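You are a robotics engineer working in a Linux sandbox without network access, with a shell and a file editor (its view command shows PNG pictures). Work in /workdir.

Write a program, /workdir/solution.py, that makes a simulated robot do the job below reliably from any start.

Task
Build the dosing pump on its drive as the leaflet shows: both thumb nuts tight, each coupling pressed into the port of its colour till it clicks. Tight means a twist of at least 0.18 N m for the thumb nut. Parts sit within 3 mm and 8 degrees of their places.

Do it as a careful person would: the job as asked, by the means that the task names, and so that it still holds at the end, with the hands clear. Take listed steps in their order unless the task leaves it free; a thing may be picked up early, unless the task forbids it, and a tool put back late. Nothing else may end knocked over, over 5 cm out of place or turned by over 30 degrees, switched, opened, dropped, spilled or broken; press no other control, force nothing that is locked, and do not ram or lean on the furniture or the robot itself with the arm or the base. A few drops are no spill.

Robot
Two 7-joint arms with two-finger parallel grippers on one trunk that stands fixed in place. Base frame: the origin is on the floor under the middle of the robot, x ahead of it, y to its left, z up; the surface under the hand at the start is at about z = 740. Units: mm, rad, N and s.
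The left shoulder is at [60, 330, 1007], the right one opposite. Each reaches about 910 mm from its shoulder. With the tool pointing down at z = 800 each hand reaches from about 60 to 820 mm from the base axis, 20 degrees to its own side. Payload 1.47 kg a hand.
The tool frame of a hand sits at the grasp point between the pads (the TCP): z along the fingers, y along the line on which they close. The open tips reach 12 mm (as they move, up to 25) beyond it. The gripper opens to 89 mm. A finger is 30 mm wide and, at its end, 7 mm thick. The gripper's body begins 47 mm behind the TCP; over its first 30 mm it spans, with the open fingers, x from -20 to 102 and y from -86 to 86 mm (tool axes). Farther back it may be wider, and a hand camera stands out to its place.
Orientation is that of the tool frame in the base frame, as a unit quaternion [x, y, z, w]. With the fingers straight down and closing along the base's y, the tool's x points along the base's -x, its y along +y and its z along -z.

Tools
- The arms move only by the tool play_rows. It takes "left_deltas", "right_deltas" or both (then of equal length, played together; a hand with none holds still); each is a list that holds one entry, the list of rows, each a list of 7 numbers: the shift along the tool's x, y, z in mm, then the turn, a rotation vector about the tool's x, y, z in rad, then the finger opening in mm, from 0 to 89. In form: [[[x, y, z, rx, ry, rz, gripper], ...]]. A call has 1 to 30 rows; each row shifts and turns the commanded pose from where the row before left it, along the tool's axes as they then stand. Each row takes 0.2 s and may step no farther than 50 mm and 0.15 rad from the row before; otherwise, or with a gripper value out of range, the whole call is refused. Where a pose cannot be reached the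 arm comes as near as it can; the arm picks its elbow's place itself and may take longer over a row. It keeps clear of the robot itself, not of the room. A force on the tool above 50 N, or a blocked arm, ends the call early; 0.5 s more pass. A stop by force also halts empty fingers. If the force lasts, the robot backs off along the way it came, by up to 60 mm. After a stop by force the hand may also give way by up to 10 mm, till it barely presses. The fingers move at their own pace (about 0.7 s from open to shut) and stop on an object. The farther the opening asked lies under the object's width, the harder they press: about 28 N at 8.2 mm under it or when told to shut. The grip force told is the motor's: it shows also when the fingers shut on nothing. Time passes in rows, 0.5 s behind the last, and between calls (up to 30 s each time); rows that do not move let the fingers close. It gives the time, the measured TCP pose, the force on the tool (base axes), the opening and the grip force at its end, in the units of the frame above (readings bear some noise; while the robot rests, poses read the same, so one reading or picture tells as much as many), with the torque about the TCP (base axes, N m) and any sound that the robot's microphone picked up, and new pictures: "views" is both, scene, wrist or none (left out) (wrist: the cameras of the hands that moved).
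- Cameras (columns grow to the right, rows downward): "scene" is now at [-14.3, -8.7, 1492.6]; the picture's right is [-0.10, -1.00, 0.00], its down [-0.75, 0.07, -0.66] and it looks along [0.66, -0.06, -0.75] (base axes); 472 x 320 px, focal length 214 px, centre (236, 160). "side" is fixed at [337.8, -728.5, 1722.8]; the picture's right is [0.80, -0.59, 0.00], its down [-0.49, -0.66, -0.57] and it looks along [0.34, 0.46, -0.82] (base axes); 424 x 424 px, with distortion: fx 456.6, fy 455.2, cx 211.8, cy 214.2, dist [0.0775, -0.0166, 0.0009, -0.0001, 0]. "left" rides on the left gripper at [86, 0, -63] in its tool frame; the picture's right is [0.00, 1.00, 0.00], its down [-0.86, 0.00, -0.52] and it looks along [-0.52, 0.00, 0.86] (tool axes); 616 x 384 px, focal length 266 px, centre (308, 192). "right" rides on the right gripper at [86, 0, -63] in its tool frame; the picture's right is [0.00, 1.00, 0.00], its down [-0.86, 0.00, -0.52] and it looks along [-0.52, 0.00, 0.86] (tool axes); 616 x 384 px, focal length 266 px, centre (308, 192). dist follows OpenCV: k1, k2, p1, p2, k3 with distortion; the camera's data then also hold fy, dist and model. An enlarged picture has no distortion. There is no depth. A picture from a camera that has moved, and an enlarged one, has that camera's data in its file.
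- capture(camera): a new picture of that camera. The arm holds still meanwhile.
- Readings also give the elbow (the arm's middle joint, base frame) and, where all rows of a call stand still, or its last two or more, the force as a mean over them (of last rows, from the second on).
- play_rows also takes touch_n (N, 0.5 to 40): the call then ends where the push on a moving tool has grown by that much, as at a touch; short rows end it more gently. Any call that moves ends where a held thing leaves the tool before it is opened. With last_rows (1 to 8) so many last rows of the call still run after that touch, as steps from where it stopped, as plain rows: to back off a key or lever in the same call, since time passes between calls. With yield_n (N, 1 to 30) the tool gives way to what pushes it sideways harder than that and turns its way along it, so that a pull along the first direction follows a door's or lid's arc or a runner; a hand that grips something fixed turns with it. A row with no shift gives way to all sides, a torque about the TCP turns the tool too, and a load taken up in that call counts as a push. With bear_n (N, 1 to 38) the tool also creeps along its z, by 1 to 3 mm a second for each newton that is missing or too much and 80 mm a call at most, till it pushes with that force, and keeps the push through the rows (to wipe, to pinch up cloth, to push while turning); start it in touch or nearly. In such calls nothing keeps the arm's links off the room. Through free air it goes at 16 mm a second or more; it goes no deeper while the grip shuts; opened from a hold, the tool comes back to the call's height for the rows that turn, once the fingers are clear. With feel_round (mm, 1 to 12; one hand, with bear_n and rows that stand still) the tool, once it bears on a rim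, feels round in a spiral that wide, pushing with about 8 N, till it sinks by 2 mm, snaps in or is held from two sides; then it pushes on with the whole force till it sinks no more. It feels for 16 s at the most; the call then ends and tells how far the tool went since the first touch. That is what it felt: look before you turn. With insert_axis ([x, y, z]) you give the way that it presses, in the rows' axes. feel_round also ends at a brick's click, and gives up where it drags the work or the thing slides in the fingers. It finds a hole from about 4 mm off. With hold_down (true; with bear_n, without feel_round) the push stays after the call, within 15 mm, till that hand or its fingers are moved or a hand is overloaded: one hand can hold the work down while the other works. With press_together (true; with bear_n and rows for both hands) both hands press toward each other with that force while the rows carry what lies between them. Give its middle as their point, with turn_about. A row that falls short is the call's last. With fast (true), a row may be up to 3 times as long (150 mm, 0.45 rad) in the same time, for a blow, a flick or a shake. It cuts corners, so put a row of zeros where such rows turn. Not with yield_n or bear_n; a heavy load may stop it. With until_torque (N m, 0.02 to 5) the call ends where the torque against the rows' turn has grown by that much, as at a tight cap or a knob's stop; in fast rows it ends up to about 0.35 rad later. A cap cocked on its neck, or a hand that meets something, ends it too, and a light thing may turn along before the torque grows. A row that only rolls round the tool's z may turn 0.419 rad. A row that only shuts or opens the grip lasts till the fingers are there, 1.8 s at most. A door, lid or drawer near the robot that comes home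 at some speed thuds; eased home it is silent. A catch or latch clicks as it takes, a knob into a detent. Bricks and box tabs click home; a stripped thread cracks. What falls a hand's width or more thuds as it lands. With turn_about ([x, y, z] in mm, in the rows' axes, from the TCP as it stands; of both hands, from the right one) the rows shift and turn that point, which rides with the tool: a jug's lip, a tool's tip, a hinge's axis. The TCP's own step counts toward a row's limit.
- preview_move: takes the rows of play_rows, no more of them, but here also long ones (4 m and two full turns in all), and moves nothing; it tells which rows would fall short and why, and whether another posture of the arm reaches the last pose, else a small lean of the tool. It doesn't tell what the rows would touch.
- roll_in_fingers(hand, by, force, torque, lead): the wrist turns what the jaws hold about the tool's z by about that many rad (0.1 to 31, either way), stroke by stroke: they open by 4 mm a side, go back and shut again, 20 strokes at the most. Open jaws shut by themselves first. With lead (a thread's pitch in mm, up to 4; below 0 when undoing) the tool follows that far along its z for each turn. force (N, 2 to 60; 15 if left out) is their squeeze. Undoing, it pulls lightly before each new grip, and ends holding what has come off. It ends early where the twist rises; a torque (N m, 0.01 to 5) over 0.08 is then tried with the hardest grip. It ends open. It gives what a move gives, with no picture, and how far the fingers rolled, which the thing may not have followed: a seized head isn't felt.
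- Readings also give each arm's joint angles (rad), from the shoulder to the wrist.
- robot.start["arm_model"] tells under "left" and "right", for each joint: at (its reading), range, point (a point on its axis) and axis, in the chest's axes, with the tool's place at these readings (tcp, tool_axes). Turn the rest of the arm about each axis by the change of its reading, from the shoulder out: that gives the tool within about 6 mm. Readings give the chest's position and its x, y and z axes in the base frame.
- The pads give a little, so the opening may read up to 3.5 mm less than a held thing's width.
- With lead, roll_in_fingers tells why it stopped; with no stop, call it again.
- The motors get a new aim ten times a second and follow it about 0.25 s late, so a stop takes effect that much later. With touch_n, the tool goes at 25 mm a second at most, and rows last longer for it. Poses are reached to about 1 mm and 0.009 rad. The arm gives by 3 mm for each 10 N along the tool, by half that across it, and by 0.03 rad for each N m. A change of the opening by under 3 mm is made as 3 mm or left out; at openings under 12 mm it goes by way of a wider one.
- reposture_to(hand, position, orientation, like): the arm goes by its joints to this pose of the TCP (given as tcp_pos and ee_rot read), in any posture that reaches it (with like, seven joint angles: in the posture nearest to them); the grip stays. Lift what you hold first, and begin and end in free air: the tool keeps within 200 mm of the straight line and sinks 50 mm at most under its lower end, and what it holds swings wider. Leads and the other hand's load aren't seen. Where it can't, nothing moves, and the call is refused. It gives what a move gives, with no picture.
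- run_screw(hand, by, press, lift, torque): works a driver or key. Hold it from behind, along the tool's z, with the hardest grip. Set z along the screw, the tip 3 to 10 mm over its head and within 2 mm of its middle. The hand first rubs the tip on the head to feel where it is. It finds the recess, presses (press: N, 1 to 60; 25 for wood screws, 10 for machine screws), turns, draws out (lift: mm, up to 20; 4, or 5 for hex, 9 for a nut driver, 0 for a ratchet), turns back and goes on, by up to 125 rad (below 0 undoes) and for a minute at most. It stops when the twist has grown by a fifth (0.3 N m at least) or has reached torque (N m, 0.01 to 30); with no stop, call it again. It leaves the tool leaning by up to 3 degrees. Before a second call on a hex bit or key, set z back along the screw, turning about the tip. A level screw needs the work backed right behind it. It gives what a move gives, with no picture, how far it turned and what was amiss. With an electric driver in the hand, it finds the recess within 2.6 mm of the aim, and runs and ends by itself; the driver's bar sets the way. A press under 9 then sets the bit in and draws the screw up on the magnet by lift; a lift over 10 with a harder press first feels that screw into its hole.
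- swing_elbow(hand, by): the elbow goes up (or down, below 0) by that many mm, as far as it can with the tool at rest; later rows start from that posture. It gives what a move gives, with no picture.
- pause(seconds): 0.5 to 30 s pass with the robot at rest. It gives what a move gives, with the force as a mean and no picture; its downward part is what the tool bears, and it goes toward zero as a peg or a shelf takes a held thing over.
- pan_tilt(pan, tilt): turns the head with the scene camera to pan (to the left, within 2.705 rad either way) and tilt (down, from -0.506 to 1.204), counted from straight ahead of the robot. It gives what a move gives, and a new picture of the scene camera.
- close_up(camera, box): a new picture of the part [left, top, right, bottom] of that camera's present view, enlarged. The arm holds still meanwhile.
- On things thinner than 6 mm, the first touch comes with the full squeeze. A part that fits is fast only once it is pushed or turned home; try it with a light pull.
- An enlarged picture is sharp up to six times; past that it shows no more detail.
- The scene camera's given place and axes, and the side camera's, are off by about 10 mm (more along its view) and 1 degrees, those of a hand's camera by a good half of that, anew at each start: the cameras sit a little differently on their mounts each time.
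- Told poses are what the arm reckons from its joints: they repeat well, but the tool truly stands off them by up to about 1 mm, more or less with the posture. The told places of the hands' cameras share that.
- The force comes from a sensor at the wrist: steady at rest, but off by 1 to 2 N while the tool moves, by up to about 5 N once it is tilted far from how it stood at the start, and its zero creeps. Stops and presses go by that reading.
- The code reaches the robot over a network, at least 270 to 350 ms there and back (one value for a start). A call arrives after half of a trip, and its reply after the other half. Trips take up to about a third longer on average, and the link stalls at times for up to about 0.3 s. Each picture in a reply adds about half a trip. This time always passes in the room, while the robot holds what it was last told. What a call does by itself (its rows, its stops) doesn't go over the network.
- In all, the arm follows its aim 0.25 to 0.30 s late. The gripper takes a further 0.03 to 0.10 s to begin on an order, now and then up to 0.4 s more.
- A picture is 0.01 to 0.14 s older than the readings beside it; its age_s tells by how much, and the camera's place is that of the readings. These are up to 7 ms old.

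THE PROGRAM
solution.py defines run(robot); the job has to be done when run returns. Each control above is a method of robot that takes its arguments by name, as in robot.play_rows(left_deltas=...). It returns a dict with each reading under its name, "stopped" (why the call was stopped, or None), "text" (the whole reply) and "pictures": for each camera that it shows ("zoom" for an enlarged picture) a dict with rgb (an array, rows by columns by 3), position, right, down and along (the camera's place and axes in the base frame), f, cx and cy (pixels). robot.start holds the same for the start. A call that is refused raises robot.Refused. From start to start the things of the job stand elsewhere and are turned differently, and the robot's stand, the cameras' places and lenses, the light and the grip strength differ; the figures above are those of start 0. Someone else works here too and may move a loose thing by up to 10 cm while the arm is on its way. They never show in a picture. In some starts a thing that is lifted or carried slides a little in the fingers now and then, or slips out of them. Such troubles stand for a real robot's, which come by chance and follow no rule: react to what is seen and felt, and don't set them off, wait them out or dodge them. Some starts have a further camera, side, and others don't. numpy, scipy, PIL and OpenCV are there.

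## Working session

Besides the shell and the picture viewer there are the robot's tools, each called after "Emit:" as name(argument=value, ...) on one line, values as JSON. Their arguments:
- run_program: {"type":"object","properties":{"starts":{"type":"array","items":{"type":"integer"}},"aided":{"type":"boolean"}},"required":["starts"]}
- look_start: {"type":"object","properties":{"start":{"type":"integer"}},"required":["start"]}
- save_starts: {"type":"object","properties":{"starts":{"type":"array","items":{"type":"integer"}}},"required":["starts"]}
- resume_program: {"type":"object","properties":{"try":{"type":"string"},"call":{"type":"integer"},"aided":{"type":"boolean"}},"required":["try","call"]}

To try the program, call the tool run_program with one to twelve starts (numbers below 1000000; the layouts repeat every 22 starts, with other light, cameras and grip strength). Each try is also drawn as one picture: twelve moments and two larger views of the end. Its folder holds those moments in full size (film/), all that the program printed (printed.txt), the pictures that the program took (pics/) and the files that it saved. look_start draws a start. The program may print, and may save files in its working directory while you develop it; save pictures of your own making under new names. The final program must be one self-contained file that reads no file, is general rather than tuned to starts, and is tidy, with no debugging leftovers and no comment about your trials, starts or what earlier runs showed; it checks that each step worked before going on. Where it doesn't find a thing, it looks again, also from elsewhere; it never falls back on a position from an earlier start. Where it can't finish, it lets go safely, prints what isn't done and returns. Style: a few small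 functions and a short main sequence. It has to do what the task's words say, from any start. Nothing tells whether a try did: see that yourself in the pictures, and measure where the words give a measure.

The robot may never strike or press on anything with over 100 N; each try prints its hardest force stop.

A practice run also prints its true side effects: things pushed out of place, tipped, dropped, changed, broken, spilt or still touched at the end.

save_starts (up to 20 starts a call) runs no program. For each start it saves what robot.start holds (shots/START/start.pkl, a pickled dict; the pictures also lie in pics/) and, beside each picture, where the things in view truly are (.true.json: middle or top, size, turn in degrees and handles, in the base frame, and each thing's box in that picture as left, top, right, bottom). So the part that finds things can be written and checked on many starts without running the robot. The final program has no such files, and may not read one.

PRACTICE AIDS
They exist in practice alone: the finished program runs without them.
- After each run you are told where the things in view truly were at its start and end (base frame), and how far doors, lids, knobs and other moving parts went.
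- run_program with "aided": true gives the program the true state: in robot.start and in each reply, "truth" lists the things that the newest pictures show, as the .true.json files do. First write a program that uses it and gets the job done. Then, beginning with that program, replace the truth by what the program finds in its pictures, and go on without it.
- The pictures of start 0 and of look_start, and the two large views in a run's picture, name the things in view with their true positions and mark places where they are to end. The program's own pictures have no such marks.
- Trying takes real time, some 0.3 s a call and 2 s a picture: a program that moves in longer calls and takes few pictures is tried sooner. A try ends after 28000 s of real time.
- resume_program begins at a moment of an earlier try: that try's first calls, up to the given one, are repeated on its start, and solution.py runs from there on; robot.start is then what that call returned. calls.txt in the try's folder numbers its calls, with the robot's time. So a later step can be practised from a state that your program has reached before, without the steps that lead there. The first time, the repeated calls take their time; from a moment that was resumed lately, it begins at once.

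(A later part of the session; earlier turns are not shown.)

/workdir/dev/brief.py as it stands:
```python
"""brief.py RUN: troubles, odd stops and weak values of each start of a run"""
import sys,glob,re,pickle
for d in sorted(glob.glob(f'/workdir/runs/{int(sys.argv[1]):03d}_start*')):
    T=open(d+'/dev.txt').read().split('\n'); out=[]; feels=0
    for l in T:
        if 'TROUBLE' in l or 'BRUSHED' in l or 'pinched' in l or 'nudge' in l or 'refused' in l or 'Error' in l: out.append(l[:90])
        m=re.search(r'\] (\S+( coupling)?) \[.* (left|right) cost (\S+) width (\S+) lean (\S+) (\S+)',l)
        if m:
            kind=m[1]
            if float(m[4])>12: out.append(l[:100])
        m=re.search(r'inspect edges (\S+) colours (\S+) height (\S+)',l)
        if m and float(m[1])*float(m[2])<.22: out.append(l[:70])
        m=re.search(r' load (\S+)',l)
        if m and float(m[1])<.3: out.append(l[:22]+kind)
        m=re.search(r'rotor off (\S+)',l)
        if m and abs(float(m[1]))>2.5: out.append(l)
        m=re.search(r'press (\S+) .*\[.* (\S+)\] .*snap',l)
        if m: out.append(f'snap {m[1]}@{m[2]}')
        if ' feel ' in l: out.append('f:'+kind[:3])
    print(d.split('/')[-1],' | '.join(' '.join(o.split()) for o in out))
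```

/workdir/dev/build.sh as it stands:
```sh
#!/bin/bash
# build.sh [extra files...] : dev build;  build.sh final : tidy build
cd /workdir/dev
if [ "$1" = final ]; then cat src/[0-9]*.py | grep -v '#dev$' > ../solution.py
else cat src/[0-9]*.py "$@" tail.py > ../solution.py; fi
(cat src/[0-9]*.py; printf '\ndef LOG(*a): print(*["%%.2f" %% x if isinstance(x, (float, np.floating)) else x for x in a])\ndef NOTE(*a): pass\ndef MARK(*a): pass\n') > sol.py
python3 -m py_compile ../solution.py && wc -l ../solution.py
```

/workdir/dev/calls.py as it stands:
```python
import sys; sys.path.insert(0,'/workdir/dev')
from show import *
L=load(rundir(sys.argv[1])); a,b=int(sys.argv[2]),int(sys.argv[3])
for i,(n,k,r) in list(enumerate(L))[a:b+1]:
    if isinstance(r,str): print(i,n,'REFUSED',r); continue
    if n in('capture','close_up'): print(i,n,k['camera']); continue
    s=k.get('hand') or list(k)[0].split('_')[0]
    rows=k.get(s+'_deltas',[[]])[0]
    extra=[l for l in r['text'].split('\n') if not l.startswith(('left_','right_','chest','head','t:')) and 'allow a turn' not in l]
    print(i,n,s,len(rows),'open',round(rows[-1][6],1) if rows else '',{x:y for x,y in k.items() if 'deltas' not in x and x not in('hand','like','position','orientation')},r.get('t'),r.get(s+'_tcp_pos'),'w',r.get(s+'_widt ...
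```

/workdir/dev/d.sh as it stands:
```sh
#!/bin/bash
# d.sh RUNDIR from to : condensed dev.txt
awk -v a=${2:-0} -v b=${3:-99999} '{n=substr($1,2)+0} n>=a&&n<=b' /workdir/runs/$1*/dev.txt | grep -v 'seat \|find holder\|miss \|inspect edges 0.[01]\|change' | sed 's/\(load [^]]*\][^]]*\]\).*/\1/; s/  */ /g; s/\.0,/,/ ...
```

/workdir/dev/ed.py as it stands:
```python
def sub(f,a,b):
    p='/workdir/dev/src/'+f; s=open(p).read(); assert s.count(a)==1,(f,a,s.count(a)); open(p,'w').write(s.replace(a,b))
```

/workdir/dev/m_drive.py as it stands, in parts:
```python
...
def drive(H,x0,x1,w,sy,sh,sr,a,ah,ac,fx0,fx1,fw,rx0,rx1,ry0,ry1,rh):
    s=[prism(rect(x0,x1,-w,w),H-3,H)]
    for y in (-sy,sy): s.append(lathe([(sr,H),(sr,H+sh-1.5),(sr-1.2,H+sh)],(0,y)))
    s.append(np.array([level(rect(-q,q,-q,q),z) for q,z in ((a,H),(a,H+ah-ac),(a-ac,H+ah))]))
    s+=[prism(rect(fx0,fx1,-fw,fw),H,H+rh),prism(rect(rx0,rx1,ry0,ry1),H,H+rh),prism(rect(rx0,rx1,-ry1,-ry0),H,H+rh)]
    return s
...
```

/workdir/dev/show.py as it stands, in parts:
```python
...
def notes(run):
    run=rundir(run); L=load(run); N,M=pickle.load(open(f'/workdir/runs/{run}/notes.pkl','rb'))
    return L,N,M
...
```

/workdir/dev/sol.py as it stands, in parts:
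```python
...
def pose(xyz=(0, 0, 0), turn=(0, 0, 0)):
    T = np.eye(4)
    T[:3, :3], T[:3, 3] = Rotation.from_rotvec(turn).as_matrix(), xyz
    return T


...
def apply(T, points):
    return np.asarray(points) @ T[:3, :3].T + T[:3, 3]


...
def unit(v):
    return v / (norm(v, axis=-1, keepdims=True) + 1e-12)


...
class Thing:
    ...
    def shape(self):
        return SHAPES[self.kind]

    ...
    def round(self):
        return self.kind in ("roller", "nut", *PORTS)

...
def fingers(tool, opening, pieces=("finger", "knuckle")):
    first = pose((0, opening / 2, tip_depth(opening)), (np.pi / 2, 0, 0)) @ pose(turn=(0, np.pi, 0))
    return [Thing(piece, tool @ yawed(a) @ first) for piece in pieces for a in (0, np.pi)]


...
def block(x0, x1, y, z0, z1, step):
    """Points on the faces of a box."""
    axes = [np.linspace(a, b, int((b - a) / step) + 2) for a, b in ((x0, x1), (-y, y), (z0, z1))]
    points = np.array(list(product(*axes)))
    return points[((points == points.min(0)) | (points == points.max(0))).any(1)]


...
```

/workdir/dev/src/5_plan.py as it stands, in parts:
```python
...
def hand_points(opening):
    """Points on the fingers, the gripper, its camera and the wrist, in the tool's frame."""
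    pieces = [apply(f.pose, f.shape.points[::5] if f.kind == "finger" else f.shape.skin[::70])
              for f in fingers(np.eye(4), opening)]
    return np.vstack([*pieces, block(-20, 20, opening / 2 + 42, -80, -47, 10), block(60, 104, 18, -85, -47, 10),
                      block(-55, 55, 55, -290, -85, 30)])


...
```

```bash
cd /workdir; python3 dev/brief.py 50
```

```text
050_start27 f:rot | snap 0.28@31.5 | f:out | snap 0.29@31.6
```

Emit:
run_program(starts=[28,29,30,31,32,33], aided=true)

```text
start 28: the program ran to its end; ended at 1178 s after 370 calls; force stops 0; side effects: none; picture: runs/051_start28/film.png
truly, at the start (base frame, mm): pump rotor middle [688.0, 428.0, 753.0], turned -163.0 degrees; pump roller middle [697.0, 154.0, 748.0], turned -123.0 degrees; pump roller middle [557.0, 168.0, 748.0], turned 76.0 degrees; pump roller middle [562.0, 419.0, 748.0], turned 138.0 degrees; pump roller middle [728.0, 48.0, 748.0], turned 13.0 degrees; rotor plate middle [500.0, 72.0, 750.0], turned -11.0 degrees; pump housing middle [480.0, -184.0, 753.0], turned -78.0 degrees; tube cassette middle [580.0, -435.0, 752.0], turned -115.0 degrees; pump cover middle [678.0, -168.0, 750.0], turned 32.0 degrees; thumb nut middle [650.0, 189.0, 749.0], turned -160.0 degrees; thumb nut middle [823.0, 259.0, 749.0], turned -116.0 degrees; inlet coupling middle [492.0, 201.0, 748.0], turned 77.0 degrees; outlet coupling middle [580.0, 276.0, 748.0], turned 166.0 degrees
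truly, at the end (base frame, mm): pump rotor middle [610.0, -10.0, 808.0], turned 179.0 degrees; pump roller middle [594.0, 7.0, 807.0], turned -139.0 degrees; pump roller middle [626.0, 6.0, 807.0], turned 76.0 degrees; pump roller middle [594.0, -26.0, 807.0], turned -178.0 degrees; pump roller middle [625.0, -26.0, 807.0], turned -2.0 degrees; rotor plate middle [610.0, -10.0, 826.0], turned -1.0 degrees; pump housing middle [615.0, -10.0, 808.0], turned -90.0 degrees; tube cassette middle [596.0, -10.0, 807.0], turned -90.0 degrees; pump cover middle [615.0, -10.0, 832.0], turned -90.0 degrees; thumb nut middle [610.0, 48.0, 835.0], turned -163.0 degrees; thumb nut middle [610.0, -68.0, 835.0], turned -20.0 degrees; inlet coupling middle [552.0, 20.0, 828.0], turned -150.0 degrees; outlet coupling middle [553.0, -40.0, 828.0], turned -148.0 degrees; coupling holder middle [720.0, 270.0, 751.0], turned -90.0 degrees
cover, try 1: the cover slipped out of the fingers
calls 371 cpu 165

start 29: the program ran to its end; ended at 1249 s after 388 calls; force stops 0; side effects: none; picture: runs/051_start29/film.png
truly, at the start (base frame, mm): pump rotor middle [433.0, 263.0, 753.0], turned 60.0 degrees; pump roller middle [471.0, -89.0, 748.0], turned -9.0 degrees; pump roller middle [565.0, 378.0, 748.0], turned 81.0 degrees; pump roller middle [749.0, -17.0, 748.0], turned -78.0 degrees; pump roller middle [657.0, 253.0, 748.0], turned -40.0 degrees; rotor plate middle [545.0, 46.0, 750.0], turned 88.0 degrees; pump housing middle [434.0, -206.0, 753.0], turned -160.0 degrees; tube cassette middle [436.0, -467.0, 752.0], turned 100.0 degrees; pump cover middle [788.0, -372.0, 750.0], turned -97.0 degrees; thumb nut middle [422.0, 104.0, 749.0], turned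 -130.0 degrees; thumb nut middle [770.0, 308.0, 749.0], turned -38.0 degrees; inlet coupling middle [507.0, 343.0, 748.0], turned -13.0 degrees; outlet coupling middle [796.0, 205.0, 748.0], turned -3.0 degrees
truly, at the end (base frame, mm): pump rotor middle [610.0, -110.0, 808.0], turned 88.0 degrees; pump roller middle [626.0, -94.0, 807.0], turned -15.0 degrees; pump roller middle [626.0, -126.0, 807.0], turned -15.0 degrees; pump roller middle [593.0, -125.0, 807.0], turned -165.0 degrees; pump roller middle [594.0, -93.0, 807.0], turned -73.0 degrees; rotor plate middle [610.0, -110.0, 826.0], turned 88.0 degrees; pump housing middle [615.0, -110.0, 808.0], turned -90.0 degrees; tube cassette middle [595.0, -111.0, 807.0], turned -90.0 degrees; pump cover middle [615.0, -109.0, 832.0], turned -90.0 degrees; thumb nut middle [610.0, -52.0, 835.0], turned -137.0 degrees; thumb nut middle [610.0, -168.0, 835.0], turned -86.0 degrees; inlet coupling middle [551.0, -81.0, 829.0], turned -149.0 degrees; outlet coupling middle [552.0, -141.0, 828.0], turned -25.0 degrees
roller, try 1: the roller slipped out of the fingers
calls 389 cpu 152

start 30: the program ran to its end; ended at 1086 s after 352 calls; force stops 0; side effects: none; picture: runs/051_start30/film.png
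truly, at the start (base frame, mm): pump rotor middle [661.0, -54.0, 753.0], turned 6.0 degrees; pump roller middle [449.0, -190.0, 748.0], turned 138.0 degrees; pump roller middle [564.0, -77.0, 748.0], turned 3.0 degrees; pump roller middle [695.0, -240.0, 748.0], turned 6.0 degrees; pump roller middle [750.0, -144.0, 748.0], turned -49.0 degrees; rotor plate middle [611.0, 318.0, 750.0], turned -162.0 degrees; pump housing middle [496.0, -345.0, 753.0], turned -10.0 degrees; tube cassette middle [726.0, -622.0, 752.0], turned 158.0 degrees; pump cover middle [666.0, -442.0, 750.0], turned -77.0 degrees; thumb nut middle [646.0, 188.0, 749.0], turned -128.0 degrees; thumb nut middle [555.0, -9.0, 749.0], turned 136.0 degrees; inlet coupling middle [495.0, 194.0, 748.0], turned -104.0 degrees; outlet coupling middle [555.0, 201.0, 748.0], turned 48.0 degrees; coupling holder middle [720.0, 70.0, 751.0], turned -90.0 degrees
truly, at the end (base frame, mm): pump rotor middle [610.0, -209.0, 808.0], turned 0.0 degrees; pump roller middle [594.0, -194.0, 807.0], turned 104.0 degrees; pump roller middle [626.0, -193.0, 807.0], turned -17.0 degrees; pump roller middle [627.0, -225.0, 807.0], turned -39.0 degrees; pump roller middle [594.0, -226.0, 807.0], turned -121.0 degrees; rotor plate middle [610.0, -210.0, 826.0], turned 91.0 degrees; pump housing middle [616.0, -210.0, 808.0], turned -90.0 degrees; tube cassette middle [596.0, -209.0, 807.0], turned -89.0 degrees; pump cover middle [615.0, -210.0, 832.0], turned -90.0 degrees; thumb nut middle [610.0, -268.0, 835.0], turned -131.0 degrees; thumb nut middle [610.0, -152.0, 835.0], turned 126.0 degrees; inlet coupling middle [552.0, -180.0, 828.0], turned 150.0 degrees; outlet coupling middle [553.0, -240.0, 828.0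], turned -179.0 degrees; leaflet middle [900.0, -281.0, 873.0], turned -93.0 degrees
housing, try 1: the housing slipped out of the fingers
calls 353 cpu 141

start 31: the program ran to its end; ended at 1464 s after 453 calls; force stops 0; side effects: none; picture: runs/051_start31/film.png
truly, at the start (base frame, mm): pump rotor middle [704.0, 54.0, 753.0], turned 146.0 degrees; pump roller middle [600.0, -89.0, 748.0], turned 111.0 degrees; pump roller middle [761.0, 328.0, 748.0], turned 147.0 degrees; pump roller middle [517.0, 126.0, 748.0], turned -179.0 degrees; pump roller middle [520.0, -11.0, 748.0], turned 108.0 degrees; rotor plate middle [684.0, 207.0, 750.0], turned 37.0 degrees; pump housing middle [603.0, -301.0, 753.0], turned -179.0 degrees; tube cassette middle [604.0, -449.0, 752.0], turned 126.0 degrees; pump cover middle [761.0, -342.0, 750.0], turned -99.0 degrees; thumb nut middle [522.0, -63.0, 749.0], turned -46.0 degrees; thumb nut middle [815.0, -38.0, 749.0], turned -26.0 degrees; inlet coupling middle [572.0, 133.0, 748.0], turned -170.0 degrees; outlet coupling middle [632.0, 7.0, 748.0], turned 128.0 degrees
truly, at the end (base frame, mm): pump rotor middle [710.0, -110.0, 808.0], turned 90.0 degrees; pump roller middle [693.0, -126.0, 807.0], turned 156.0 degrees; pump roller middle [726.0, -126.0, 807.0], turned 147.0 degrees; pump roller middle [726.0, -94.0, 807.0], turned -165.0 degrees; pump roller middle [694.0, -94.0, 807.0], turned 47.0 degrees; rotor plate middle [710.0, -110.0, 826.0], turned 90.0 degrees; pump housing middle [715.0, -110.0, 808.0], turned -91.0 degrees; tube cassette middle [695.0, -110.0, 807.0], turned -90.0 degrees; pump cover middle [716.0, -109.0, 832.0], turned -90.0 degrees; thumb nut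 middle [710.0, -52.0, 835.0], turned -90.0 degrees; thumb nut middle [710.0, -168.0, 835.0], turned -42.0 degrees; inlet coupling middle [651.0, -81.0, 828.0], turned -148.0 degrees; outlet coupling middle [651.0, -141.0, 828.0], turned -160.0 degrees
housing, try 1: the housing slipped out of the fingers
nut, try 1: the hand met something on its way down to the nut
nut, try 2: the hand met something on its way down to the nut
calls 454 cpu 268

start 32: the program ran to its end; ended at 1081 s after 342 calls; force stops 0; side effects: none; picture: runs/051_start32/film.png
truly, at the start (base frame, mm): pump rotor middle [768.0, 301.0, 753.0], turned -67.0 degrees; pump roller middle [563.0, 102.0, 748.0], turned 53.0 degrees; pump roller middle [446.0, -20.0, 748.0], turned 156.0 degrees; pump roller middle [477.0, 84.0, 748.0], turned -85.0 degrees; pump roller middle [511.0, -116.0, 748.0], turned -160.0 degrees; rotor plate middle [578.0, 392.0, 750.0], turned -17.0 degrees; pump housing middle [397.0, -221.0, 753.0], turned -5.0 degrees; tube cassette middle [609.0, -526.0, 752.0], turned -7.0 degrees; pump cover middle [682.0, -348.0, 750.0], turned -86.0 degrees; thumb nut middle [645.0, 192.0, 749.0], turned -80.0 degrees; thumb nut middle [585.0, 206.0, 749.0], turned -151.0 degrees; inlet coupling middle [736.0, -86.0, 748.0], turned -5.0 degrees; outlet coupling middle [676.0, 338.0, 748.0], turned 113.0 degrees; leaflet middle [895.0, -38.0, 873.0], turned -89.0 degrees; coupling holder middle [720.0, 170.0, 751.0], turned -90.0 degrees
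truly, at the end (base frame, mm): pump rotor middle [610.0, -110.0, 808.0], turned -90.0 degrees; pump roller middle [594.0, -94.0, 807.0], turned -22.0 degrees; pump roller middle [594.0, -126.0, 807.0], turned 167.0 degrees; pump roller middle [626.0, -94.0, 807.0], turned -101.0 degrees; pump roller middle [626.0, -126.0, 807.0], turned -26.0 degrees; rotor plate middle [610.0, -110.0, 826.0], turned 0.0 degrees; pump housing middle [616.0, -109.0, 808.0], turned -90.0 degrees; tube cassette middle [596.0, -110.0, 807.0], turned -89.0 degrees; pump cover middle [615.0, -109.0, 832.0], turned -90.0 degrees; thumb nut middle [610.0, -52.0, 835.0], turned -96.0 degrees; thumb nut middle [610.0, -168.0, 835.0], turned 170.0 degrees; inlet coupling middle [552.0, -81.0, 829.0], turned -138.0 degrees; outlet coupling middle [552.0, -141.0, 829.0], turned -164.0 degrees; coupling holder middle [720.0, 170.0, 751.0], turned -90.0 degrees
calls 343 cpu 151

start 33: the program ran to its end; ended at 1177 s after 347 calls; force stops 0; side effects: none; picture: runs/051_start33/film.png
truly, at the start (base frame, mm): pump rotor middle [791.0, 291.0, 753.0], turned -2.0 degrees; pump roller middle [526.0, 7.0, 748.0], turned -145.0 degrees; pump roller middle [539.0, 207.0, 748.0], turned -51.0 degrees; pump roller middle [653.0, 357.0, 748.0], turned 8.0 degrees; pump roller middle [586.0, 19.0, 748.0], turned -35.0 degrees; rotor plate middle [720.0, -55.0, 750.0], turned 14.0 degrees; pump housing middle [434.0, -218.0, 753.0], turned -82.0 degrees; tube cassette middle [569.0, -444.0, 752.0], turned 92.0 degrees; pump cover middle [647.0, -274.0, 750.0], turned -148.0 degrees; thumb nut middle [616.0, 92.0, 749.0], turned 175.0 degrees; thumb nut middle [676.0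, 63.0, 749.0], turned 150.0 degrees; inlet coupling middle [720.0, 76.0, 748.0], turned -136.0 degrees; outlet coupling middle [542.0, 155.0, 748.0], turned 180.0 degrees; coupling holder middle [720.0, 170.0, 751.0], turned -90.0 degrees
truly, at the end (base frame, mm): pump rotor middle [610.0, -110.0, 808.0], turned -1.0 degrees; pump roller middle [593.0, -126.0, 807.0], turned -160.0 degrees; pump roller middle [626.0, -94.0, 807.0], turned -51.0 degrees; pump roller middle [625.0, -126.0, 807.0], turned 5.0 degrees; pump roller middle [594.0, -94.0, 807.0], turned -21.0 degrees; rotor plate middle [610.0, -110.0, 826.0], turned 1.0 degrees; pump housing middle [615.0, -110.0, 808.0], turned -90.0 degrees; tube cassette middle [595.0, -111.0, 807.0], turned -90.0 degrees; pump cover middle [615.0, -110.0, 832.0], turned -90.0 degrees; thumb nut middle [610.0, -52.0, 835.0], turned 144.0 degrees; thumb nut middle [610.0, -168.0, 835.0], turned 153.0 degrees; inlet coupling middle [552.0, -81.0, 828.0], turned -151.0 degrees; outlet coupling middle [552.0, -141.0, 829.0], turned 153.0 degrees; coupling holder middle [720.0, 170.0, 751.0], turned -90.0 degrees
calls 348 cpu 155
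```

```bash
cd /workdir; python3 dev/brief.py 51
```

```text
051_start28 f:rot | [154] load 0.12 [-3.housing | [192] TROUBLE the cover slipped out of the fingers | [200] inspect edges 0.20 colours 0.38 height 20.84 | f:nut | snap 0.83@25.1 | f:out | snap 0.44@26.5
051_start29 [97] TROUBLE the roller slipped out of the fingers | [106] inspect edges 0.08 colours 0.00 height 6.15 | [131] roller [ 352.37 -102.46 748.91] right cost 13.25 width 18 lean 15.00 relay | snap 0.51@877.1 | f:out | f:out | snap 0.45@25.3
051_start30 f:rot | [156] TROUBLE the housing slipped out of the fingers | [164] inspect edges 0.11 colours 0.06 height 43.26 | f:nut | f:inl | snap 0.42@876.7 | snap 0.65@32.2
051_start31 [155] TROUBLE the housing slipped out of the fingers | [163] inspect edges 0.12 colours 0.05 height 32.38 | f:hou | f:nut | [270] TROUBLE the hand met something on its way down to the nut | [278] inspect edges 0.07 colours 0.17 height 18.35 | [303] TROUBLE the hand met something on its way down to the nut | [311] inspect edges 0.07 colours 0.49 height -0.62 | f:inl | snap 0.61@31.9 | f:out | snap 0.38@25.3
051_start32 [199] inspect edges 0.43 colours 0.51 height -1.34 | snap 0.50@26.3 | f:out | snap 0.70@25.2
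051_start33 [146] rotor off 3.46 | f:inl | snap -0.39@31.7 | f:out | snap -0.29@25.7
```

```bash
cd /workdir; W=120 dev/d.sh 051_start31 262 345 | grep -v ' find '; W=120 dev/d.sh 051_start28 148 170 | grep -v ' find '; OMP_NUM_THREADS=1 python3 dev/calls.py 51_31 269 271 | cut -c1-330; OMP_NUM_THREADS=1 python3 dev/show.py 51_31 269-272,302-305,334-339 3 0.7
```

```text
[262] roll [710.2 -50.8 857. ] [ 0. -0.4 0.2] ['t: 794.2', 'fingers rolled: 15.708', 'strokes: 6']
[263] roll [710. -50.5 856.6] [ 0.2 -0.3 0.4] ['t: 818.7', 'fingers rolled: 2.304', 'strokes: 3', 'stopped: the twist at
[266] inspect edges 0.5 colours 0.9 height 0.14
[266] nut [812.4 -38.1 747.2] right cost 7.0 width 25.7 lean 20.0 direct
[269] seen 1.2 [814.4 -37.6 747.5] [1.9 0.5 0.3]
[270] TROUBLE the hand met something on its way down to the nut
[298] nut [812.4 -38.1 747.6] right cost 7.1 width 25.7 lean 25.0 direct
[302] seen 1.3 [814.6 -37.9 747.8] [2.1 0.1 0.2]
[303] TROUBLE the hand met something on its way down to the nut
[331] nut [812.7 -38.0 747.9] right cost 7.7 width 25.7 lean 25.0 direct
[335] seen 1.3 [814.4 -37.2 748.1] [1.7 0.8 0.2]
[337] grip 26.0 25.7 [ 0.4 -0.4 0.4]
[339] load 0.5 [-1.8 0.1 1.9] [ 0.3 -0.5 -0. ]
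[342] load 0.4 [ 0.0 -0.5 -0.1] [ 0.0 0.2 -0. ]
[344] lower 15.3 left 4.0 [ 0.8 -0.7 1.3] True
[344] seated 6.75
[150] seen 1.6 [ 478.7 -184.1 752.2] [ 0.3 0.7 -0.3]
[152] grip 27.3 27.5 [-0.2 0.4 0.1]
[154] load 0.1 [-3.2 1.0 -0.7] [-1.9 -7.6 -0.2]
[157] load 0.5 [ 2.5 -0.1 -1.4] [-2.6 -1.5 0.2 ]
[160] lower 53.4 left 3.6 [0. 0.3 0.6] True
[160] seated 0.22
[164] inspect edges 0.6 colours 0.7 height 0.28
[164] cassette [ 581.0 -432.4 752.2] right cost 2.6 width 28 lean 0.0 direct
[169] seen 1.6 [ 579.7 -435.3 751.9] [-1.3 -2.9 -0.2]
269 capture right
270 play_rows right 12 open 34.7 {'touch_n': 3} 835.0 [805.1, -41.7, 777.3] w 34.4 g 0.0 F [2.8, 0.6, -0.2]  ["stopped in row 12 (right hand): the force on the tool changed by as much as was asked; the commanded pose now lies on the row's line, as far along as "]
271 capture right
7
```

View /tmp/s.png

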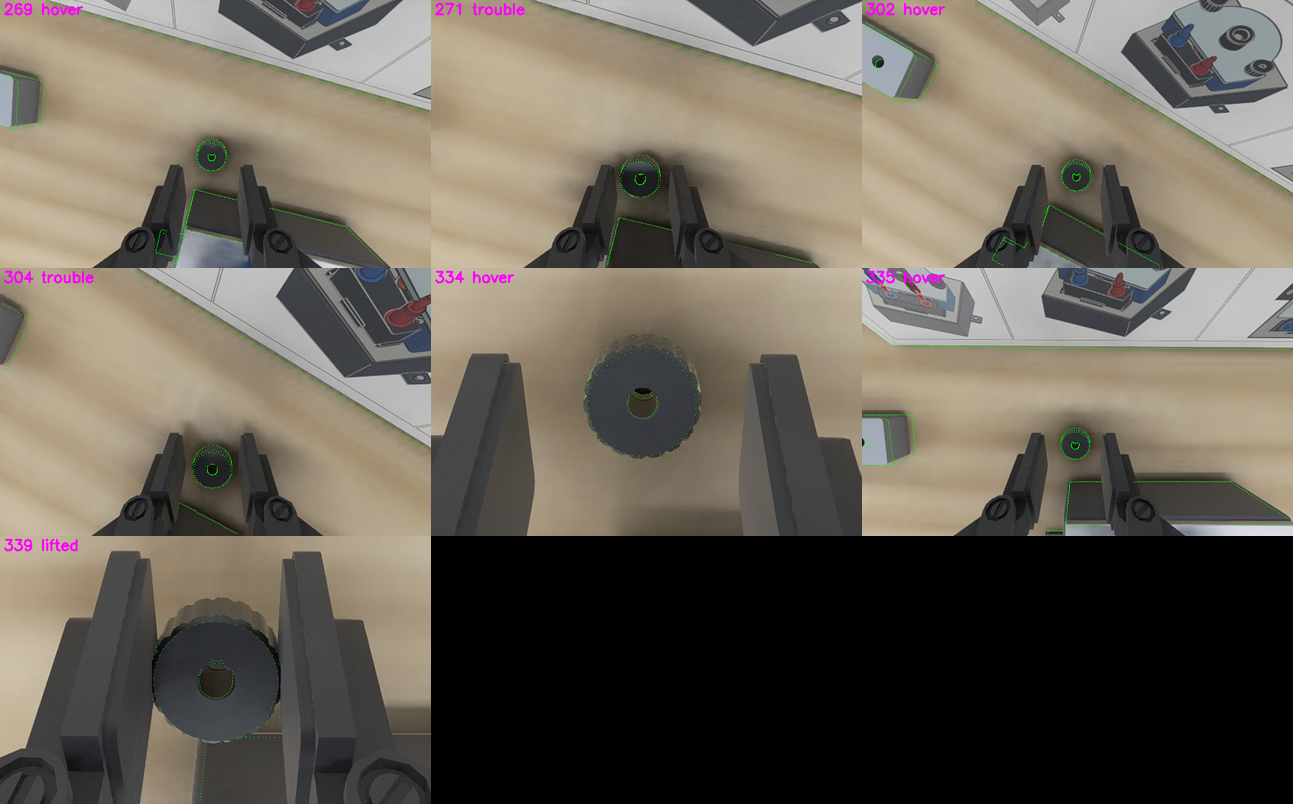

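```bash
cd /workdir; cat > /tmp/t.py <<'E'
import sys; sys.path.insert(0,'/workdir/dev')
from show import *
from scipy.spatial import cKDTree
np.set_printoptions(precision=1,suppress=True,linewidth=170)
L,N,M=notes('51_31')
n=[n for n in N if n['call']==271][0]; things=[Thing(*t) for t in n['things']]
for c in (270,303,336):
    r=L[c][2]; T=pose(r['right_tcp_pos'],Rotation.from_quat(r['right_ee_rot']).as_rotvec()); F=np.array(r['right_contact_force']); Q=np.array(r['right_ft_torque'])*1000
    print(c,T[:3,3],'F',F,'tool F',T[:3,:3].T@F,'Q',Q,'lever',T[:3,:3].T@np.cross(F,Q)/(F@F),bool(r['stopped']))
    H=cKDTree(np.vstack([apply(f.pose,f.shape.skin) for f in fingers(np.eye(4),34.7)]+[block(-20, 20, 34.7 / 2 + 42, -80, -47, 2), block(60, 104, 18, -85, -47, 2),block(-55, 55, 55, -290, -85, 2)]))
    for t in things:
        P=apply(t.pose,t.shape.skin); p=apply(inv(T),P); d,_=H.query(p,distance_upper_bound=20); i=d.argmin()
        if d[i]<20: print('   ',t.kind,round(d[i],1),'tool',p[i],'world',P[i])
E
OMP_NUM_THREADS=1 python3 /tmp/t.py
```

```text
270 [805.1 -41.7 777.3] F [ 2.8  0.6 -0.2] tool F [2.6 0.1 1.1] Q [-60. 210. -40.] lever [ 30.8 -13.9 -69.4] True
    drive 2.9 tool [-20.8 -17.9 -25.2] world [773.4 -31.5 794.1]
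    rotor 19.1 tool [-68.1  28.8 -71.1] world [727.3 -91.7 821.7]
    plate 19.5 tool [-62.8  30.9 -67.1] world [733.9 -92.1 819.6]
    nut 3.0 tool [  1.5 -14.4  24.1] world [810.6 -25.4 755. ]
    housing 16.5 tool [-60.1   9.6 -69.3] world [730.3 -71.  822.6]
    cover 11.4 tool [-58.7  55.  -74.2] world [ 741.4 -115.   827.8]
    nut 0.3 tool [-55.2 -15.8 -90.8] world [721.4 -47.  844.5]
303 [817.1 -35.9 777.3] F [-0.1 -0.2  0.7] tool F [ 0.1  0.1 -0.7] Q [-10.  70.   0.] lever [-84.2 -34.2 -20.7] True
    drive 6.1 tool [ -61.   -42.  -100.2] world [711.7 -48.2 842.5]
    plate 18.2 tool [-72.5   4.  -80.2] world [732.9 -89.1 819.6]
    nut 4.3 tool [-13.2  13.1  22.9] world [821.6 -48.4 751. ]
    housing 8.7 tool [-58.9  37.2 -77.2] world [ 761.4 -111.   822.6]
    cover 3.7 tool [-56.7  37.2 -81.7] world [ 761.4 -111.   827.6]
    nut 0.3 tool [-55.1 -35.1 -93. ] world [722.4 -50.  838.5]
336 [817.8 -36.4 774.3] F [ 0.4 -0.1  0.4] tool F [ 0.5  0.1 -0.2] Q [-20. 120.   0.] lever [ -71.9   24.1 -188.2] False
    drive 10.8 tool [ -65.8   13.8 -106.6] world [712.7 -50.2 842.5]
    rotor 7.3 tool [-61.5  55.3 -81.6] world [727.3 -91.7 821.7]
    roller 11.9 tool [-60.1  55.  -74.3] world [731.6 -91.4 815.6]
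    plate 7.9 tool [-58.2  54.7 -77.8] world [731.9 -91.1 819.6]
    nut 3.3 tool [-14.6  14.1  18.8] world [812.6 -50.4 751. ]
    housing 5.0 tool [-57.5  33.6 -80.6] world [731.3 -70.  822.5]
    cassette 16.0 tool [-61.3  43.  -70.3] world [732.3 -79.4 811.6]
    cover 0.4 tool [-55.4  27.6 -85.1] world [731.3 -64.  827.5]
    nut 1.7 tool [ -56.6   17.6 -103.3] world [722.4 -54.  843.5]
```

```bash
cd /workdir/dev; PYTHONPATH=. python3 - <<'E'
from ed import sub
sub('5_plan.py','block(-55, 55, 55, -290, -85, 30)])','block(-56, 56, 55, -125, -85, 14), block(-55, 55, 55, -290, -140, 30)])')
E
./build.sh; cd ..; cat > /tmp/t.py <<'E'
import sys; sys.path.insert(0,'/workdir/dev')
from show import *
print(len(hand_points(30)))
L,N,M=notes('51_32')
n=[n for n in N if n['tag']=='seat'][0]
print(L[n['call']][2]['truth'])
E
OMP_NUM_THREADS=1 python3 /tmp/t.py; for k in nut coupling rotor; do OMP_NUM_THREADS=1 python3 dev/nuts.py 50 $k; done
```

```text
1544 ../solution.py
1358
[{'name': 'pump rotor', 'centre': [611.0, -110.0, 836.0], 'size': [64.0, 64.0, 26.0], 'yaw': -90.0, 'tilt': 1, 'foot_top_z': [822.0, 849.0]}, {'name': 'pump roller', 'centre': [563.0, 102.0, 748.0], 'size': [18.0, 18.0, 16.0], 'yaw': 53.0, 'tilt': 0, 'foot_top_z': [740.0, 756.0]}, {'name': 'pump roller', 'centre': [446.0, -20.0, 748.0], 'size': [18.0, 18.0, 16.0], 'yaw': 156.0, 'tilt': 0, 'foot_top_z': [740.0, 756.0]}, {'name': 'pump roller', 'centre': [477.0, 84.0, 748.0], 'size': [18.0, 18.0, 16.0], 'yaw': -85.0, 'tilt': 0, 'foot_top_z': [740.0, 756.0]}, {'name': 'pump roller', 'centre': [511.0, -116.0, 748.0], 'size': [18.0, 18.0, 16.0], 'yaw': -160.0, 'tilt': 0, 'foot_top_z': [740.0, 756.0]}, {'name': 'rotor plate', 'centre': [578.0, 392.0, 750.0], 'size': [43.0, 43.0, 20.0], 'yaw': -17.0, 'tilt':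 0, 'foot_top_z': [740.0, 760.0]}, {'name': 'pump housing', 'centre': [397.0, -221.0, 753.0], 'size': [140.0, 96.0, 27.0], 'yaw': -5.0, 'tilt': 0, 'foot_top_z': [740.0, 767.0]}, {'name': 'tube cassette', 'centre': [609.0, -526.0, 752.0], 'size': [100.0, 116.0, 24.0], 'yaw': -7.0, 'tilt': 0, 'foot_top_z': [740.0, 764.0]}, {'name': 'pump cover', 'centre': [682.0, -348.0, 750.0], 'size': [140.0, 96.0, 20.0], 'yaw': -86.0, 'tilt': 0, 'foot_top_z': [740.0, 760.0]}, {'name': 'thumb nut', 'centre': [645.0, 192.0, 749.0], 'size': [26.0, 26.0, 17.0], 'yaw': -80.0, 'tilt': 0, 'foot_top_z': [740.0, 757.0]}, {'name': 'thumb nut', 'centre': [585.0, 206.0, 749.0], 'size': [26.0, 26.0, 17.0], 'yaw': -151.0, 'tilt': 0, 'foot_top_z': [740.0, 757.0]}, {'name': 'inlet coupling', 'centre': [736.0, -86.0, 748.0], 'size': [17.0, 17.0, 47.0], 'yaw': -5.0, 'tilt': 90, 'foot_top_z': [740.0, 757.0]}, {'name': 'outlet coupling', 'centre': [676.0, 338.0, 748.0], 'size': [17.0, 17.0, 47.0], 'yaw': 113.0, 'tilt': 90, 'foot_top_z': [740.0, 757.0]}, {'name': 'leaflet', 'centre': [895.0, -38.0, 873.0], 'size': [420.0, 193.0, 265.0], 'yaw': -89.0, 'tilt': 0, 'foot_top_z': [740.0, 1005.0]}, {'name': 'coupling holder', 'centre': [720.0, 170.0, 751.0], 'size': [100.0, 40.0, 22.0], 'yaw': -90.0, 'tilt': 0, 'foot_top_z': [740.0, 762.0]}]
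50_27 r lean 0  L(-0.9 -0.4 -1) L(0.5 0.1 -1) S0.38 s5.6[0.2 0.0]
50_27 l lean 15 L(-0.8 0.5 -1) L(0.6 -0.5 0) S0.34 s5.4[-0.2 -0.3]
51_28 l lean 0  L(-1.6 0.7 -1) L(0.8 -0.4 -0) S0.32 s6.6[0.5 0.3]
51_28 l lean 25 L(-1.7 0.7 -1) L(0.4 -0.5 0) S0.25 s13.9[0.4 0.0] f4.9[-1.9 -0.8] L(-0.1 0.1 -0)
51_29 r lean 0  L(-1.0 0.2 -1) L(0.8 -0.6 -0) S0.38 s6.5[0.1 0.2]
51_29 l lean 15 L(-2.1 2.8 -1) L(0.5 -1.2 -0) S0.40 s5.9[0.1 -0.2]
51_30 r lean 0  L(-0.4 0.8 -0) L(1.1 -1.0 -2) S0.34 s12.6[-0.2 0.4] f4.4[-1.1 0.5] L(-1.7 1.1 -1)
51_30 r lean 20
51_30 r lean 25 L(-0.5 0.6 -1) L(0.1 0.1 -1) S0.37 s10.1[-0.3 -0.4] p8.0[-0.2 -0.0] L(-1.0 0.2 -2)
51_31 r lean 10 L(-1.2 0.4 -1) L(0.1 -0.1 -0) S0.45 s12.2[0.1 -0.0] f6.3[1.3 -0.4] L(-0.1 1.0 1)
51_31 r lean 20
51_31 r lean 25
51_31 r lean 25 L(-1.9 2.0 -1) L(0.0 -0.1 0) S0.43 s6.8[-0.1 -0.2]
51_32 l lean 0  L(-0.7 0.1 -1) L(0.7 -0.1 0) S0.46 s6.8[0.5 -0.4]
51_32 r lean 15 L(-0.3 -0.2 -0) L(0.5 -0.5 -0) S0.45 s6.2[-0.6 0.4]
51_33 l lean 0  L(-1.3 0.8 -0) L(0.2 0.2 0) S0.42 s6.9[0.2 0.3]
51_33 r lean 10 L(-1.1 1.7 -0) L(0.7 -0.6 -0) S0.46 s6.5[0.4 -0.3]
50_27 r lean 10 L(-0.1 -0.4 0)
50_27 r lean 10
50_27 r lean 10 L(0.1 -0.6 1) L(0.7 0.7 -1) s10.8[0.0 0.7] p7.0[0.1 1.2] L(-0.4 -0.2 0)
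50_27 l lean 20 L(0.7 -1.2 -3)
50_27 l lean 15 L(0.6 -0.1 0) L(2.4 0.7 -3) s16.1[-0.1 -0.1] p15.9[0.2 -0.8] f7.8[-1.3 0.4] p7.4[-1.2 -0.4] L(-0.0 1.1 1)
51_28 l lean 10 L(0.1 -0.8 0) L(-0.1 0.4 -0) s15.6[0.0 -0.6] p6.7[0.1 -1.3] L(0.0 -0.3 0)
51_28 l lean 10 L(0.1 -0.7 0) L(-0.1 0.6 -1) s15.9[-0.0 -0.5] p15.6[0.1 -0.9] f7.2[-0.6 -0.5] p6.5[-0.3 -1.1] L(1.3 1.3 1)
51_29 l lean 10 L(0.1 1.0 -0) L(-0.2 -0.4 -0) s9.4[-0.0 0.5] p4.9[-0.1 0.6] L(0.8 1.0 0)
51_29 l lean 15 L(0.1 1.7 2)
51_29 l lean 10 L(-0.5 -1.3 1) L(1.9 -0.7 -3) s14.8[-0.1 -0.2] p14.6[0.0 -0.2] f14.4[2.0 -1.5] p14.5[2.0 -1.6] L(-1.2 -0.1 -1) L(1.3 0.7 -1) s15.3[0.1 -0.6] p15.3[0.1 -1.1] f6.7[-1.1 -0.5] p6.6[-1.1 -0.9] L(-0.1 0.7 1)
51_30 r lean 10 L(-0.1 -0.1 1) L(2.4 1.9 -3) s16.1[-0.0 0.2] p16.2[0.2 0.8] f7.7[-0.6 -1.8] p6.6[-0.5 -1.1] L(-0.1 0.3 1)
51_30 l lean 0  L(0.3 0.8 0) L(0.0 -0.7 -0) s11.1[-0.0 -0.3] p6.5[-0.0 -0.1] L(0.6 0.4 0)
51_31 l lean 10 L(0.6 -0.5 0) L(1.6 -0.2 -1) s12.6[-0.1 -0.7] p12.9[0.1 -0.6] f4.5[-0.8 0.0] L(-1.2 0.8 2)
51_31 l lean 15 L(0.5 -0.5 0) L(0.8 0.8 -2) s14.0[-0.1 -0.4] p13.9[-0.0 -1.4] f13.0[0.3 -1.4] p13.0[0.4 -1.2] L(-0.4 0.7 2) L(0.6 0.6 -0) s14.1[-0.1 -0.6] p5.8[-0.2 -0.4] L(-0.9 -0.7 1)
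51_32 r lean 10 L(-0.4 0.0 -1)
51_32 l lean 10 L(0.9 -0.5 1) L(-0.0 0.0 -0) s9.9[-0.0 0.1] p5.3[0.1 -0.6] L(-0.2 0.0 0)
51_32 l lean 0  L(0.9 1.2 -0) L(-0.3 -0.3 -0) s15.6[-0.0 -0.0] p15.7[0.0 0.6] f7.6[0.0 0.8] p7.1[0.0 1.2] L(0.4 0.9 -1)
51_33 l lean 10 L(-0.9 -1.1 1) L(0.2 -0.2 -0) s14.0[-0.1 -0.8] p13.8[0.1 -0.9] f5.7[0.4 1.0] p5.6[0.4 0.7] L(0.2 0.3 0)
51_33 r lean 10 L(-0.8 -0.5 1) L(2.0 0.8 -2) s15.0[-0.1 -0.3] p15.2[0.0 0.0] f6.5[-0.5 -0.8] p6.2[-0.4 -0.2] L(-1.3 -0.6 1)
50_27 r lean 0  L(-0.0 -0.3 -0) L(0.2 0.0 0) S0.61 s15.3[0.2 -0.0] p15.2[0.2 -0.0] f-1.8[-0.8 -0.2]
51_28 l lean 0 
51_28 l lean 0  L(0.2 0.2 -1) L(-0.5 0.3 0) S0.58 s16.7[0.6 -0.4] p16.6[0.6 -0.5] f-0.1[-0.6 -0.4]
51_29 r lean 10 L(-0.2 -0.5 -0) L(0.8 0.2 -0) S0.68 s-0.1[-0.1 -0.3]
51_30 r lean 0  L(0.0 0.3 -1) L(0.5 -0.3 0) S0.48 s15.8[-0.2 0.5] p15.8[-0.2 0.5] f-1.7[-1.7 -0.0]
51_31 r lean 15
51_31 l lean 25 L(-0.1 -0.7 -0) L(-0.3 -0.3 0) S0.54 s0.6[0.1 -0.2]
51_32 l lean 10 L(-0.4 0.4 -1) L(-0.3 -0.5 0) S0.73 s0.1[0.3 0.0]
51_33 l lean 15 L(-0.3 0.2 -0) L(0.3 -0.1 -0) S0.70 s0.1[0.2 -0.0]
```

```bash
cd /workdir; cat > dev/bias.py <<'E'
import sys; sys.path.insert(0,'/workdir/dev')
from show import *
np.set_printoptions(precision=2,suppress=True,linewidth=170)
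NAMES={'rotor':'pump rotor','roller':'pump roller','plate':'rotor plate','nut':'thumb nut','inlet coupling':'inlet coupling','outlet coupling':'outlet coupling'}
E={}
for f in sorted(glob.glob('/workdir/runs/05*/log.pkl')):
    run=f.split('/')[-2]; L,N,M=notes(run)
    for a,b in zip(N,N[1:]+[N[-1]]):
        n=b if b['tag']=='seat' and a['tag']=='lifted' else a if a['tag']=='lifted' and a['tool'][2,2]>-.7 else None
        if n is None or 'truth' not in L[n['call']][2]: continue
        th=[Thing(*t) for t in n['things']]; t=th[-1]; drive=th[0]
        if t.kind not in NAMES: continue
        T=[np.array(x['centre']) for x in L[n['call']][2]['truth'] if x['name']==NAMES[t.kind]]
        if not T: continue
        tr=min(T,key=lambda c:norm(c-t.middle)); d=drive.pose[:3,3]; e=(tr-t.middle)-(np.round(d,-1)-d)
        if norm(e)>6: continue
        y=unit(n['tool'][:3,1]*(1,1,0)); x=np.cross(y,(0,0,-1))
        E.setdefault(t.kind[-8:],[]).append((e@x,e@y,e[2]))
for k,v in E.items(): print(k,len(v),np.mean(v,0),np.std(v,0))
E
OMP_NUM_THREADS=1 python3 dev/bias.py
```

```text
rotor 7 [ 0.2  -0.1   0.24] [0.96 0.34 0.64]
roller 44 [ 0.44 -0.21  0.48] [0.95 0.53 0.97]
plate 8 [-0.41 -0.27 -0.59] [0.69 0.63 0.69]
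nut 17 [-0.23 -0.05  0.66] [1.07 0.65 2.24]
coupling 30 [0.98 0.09 1.42] [2.02 0.92 2.85]
```

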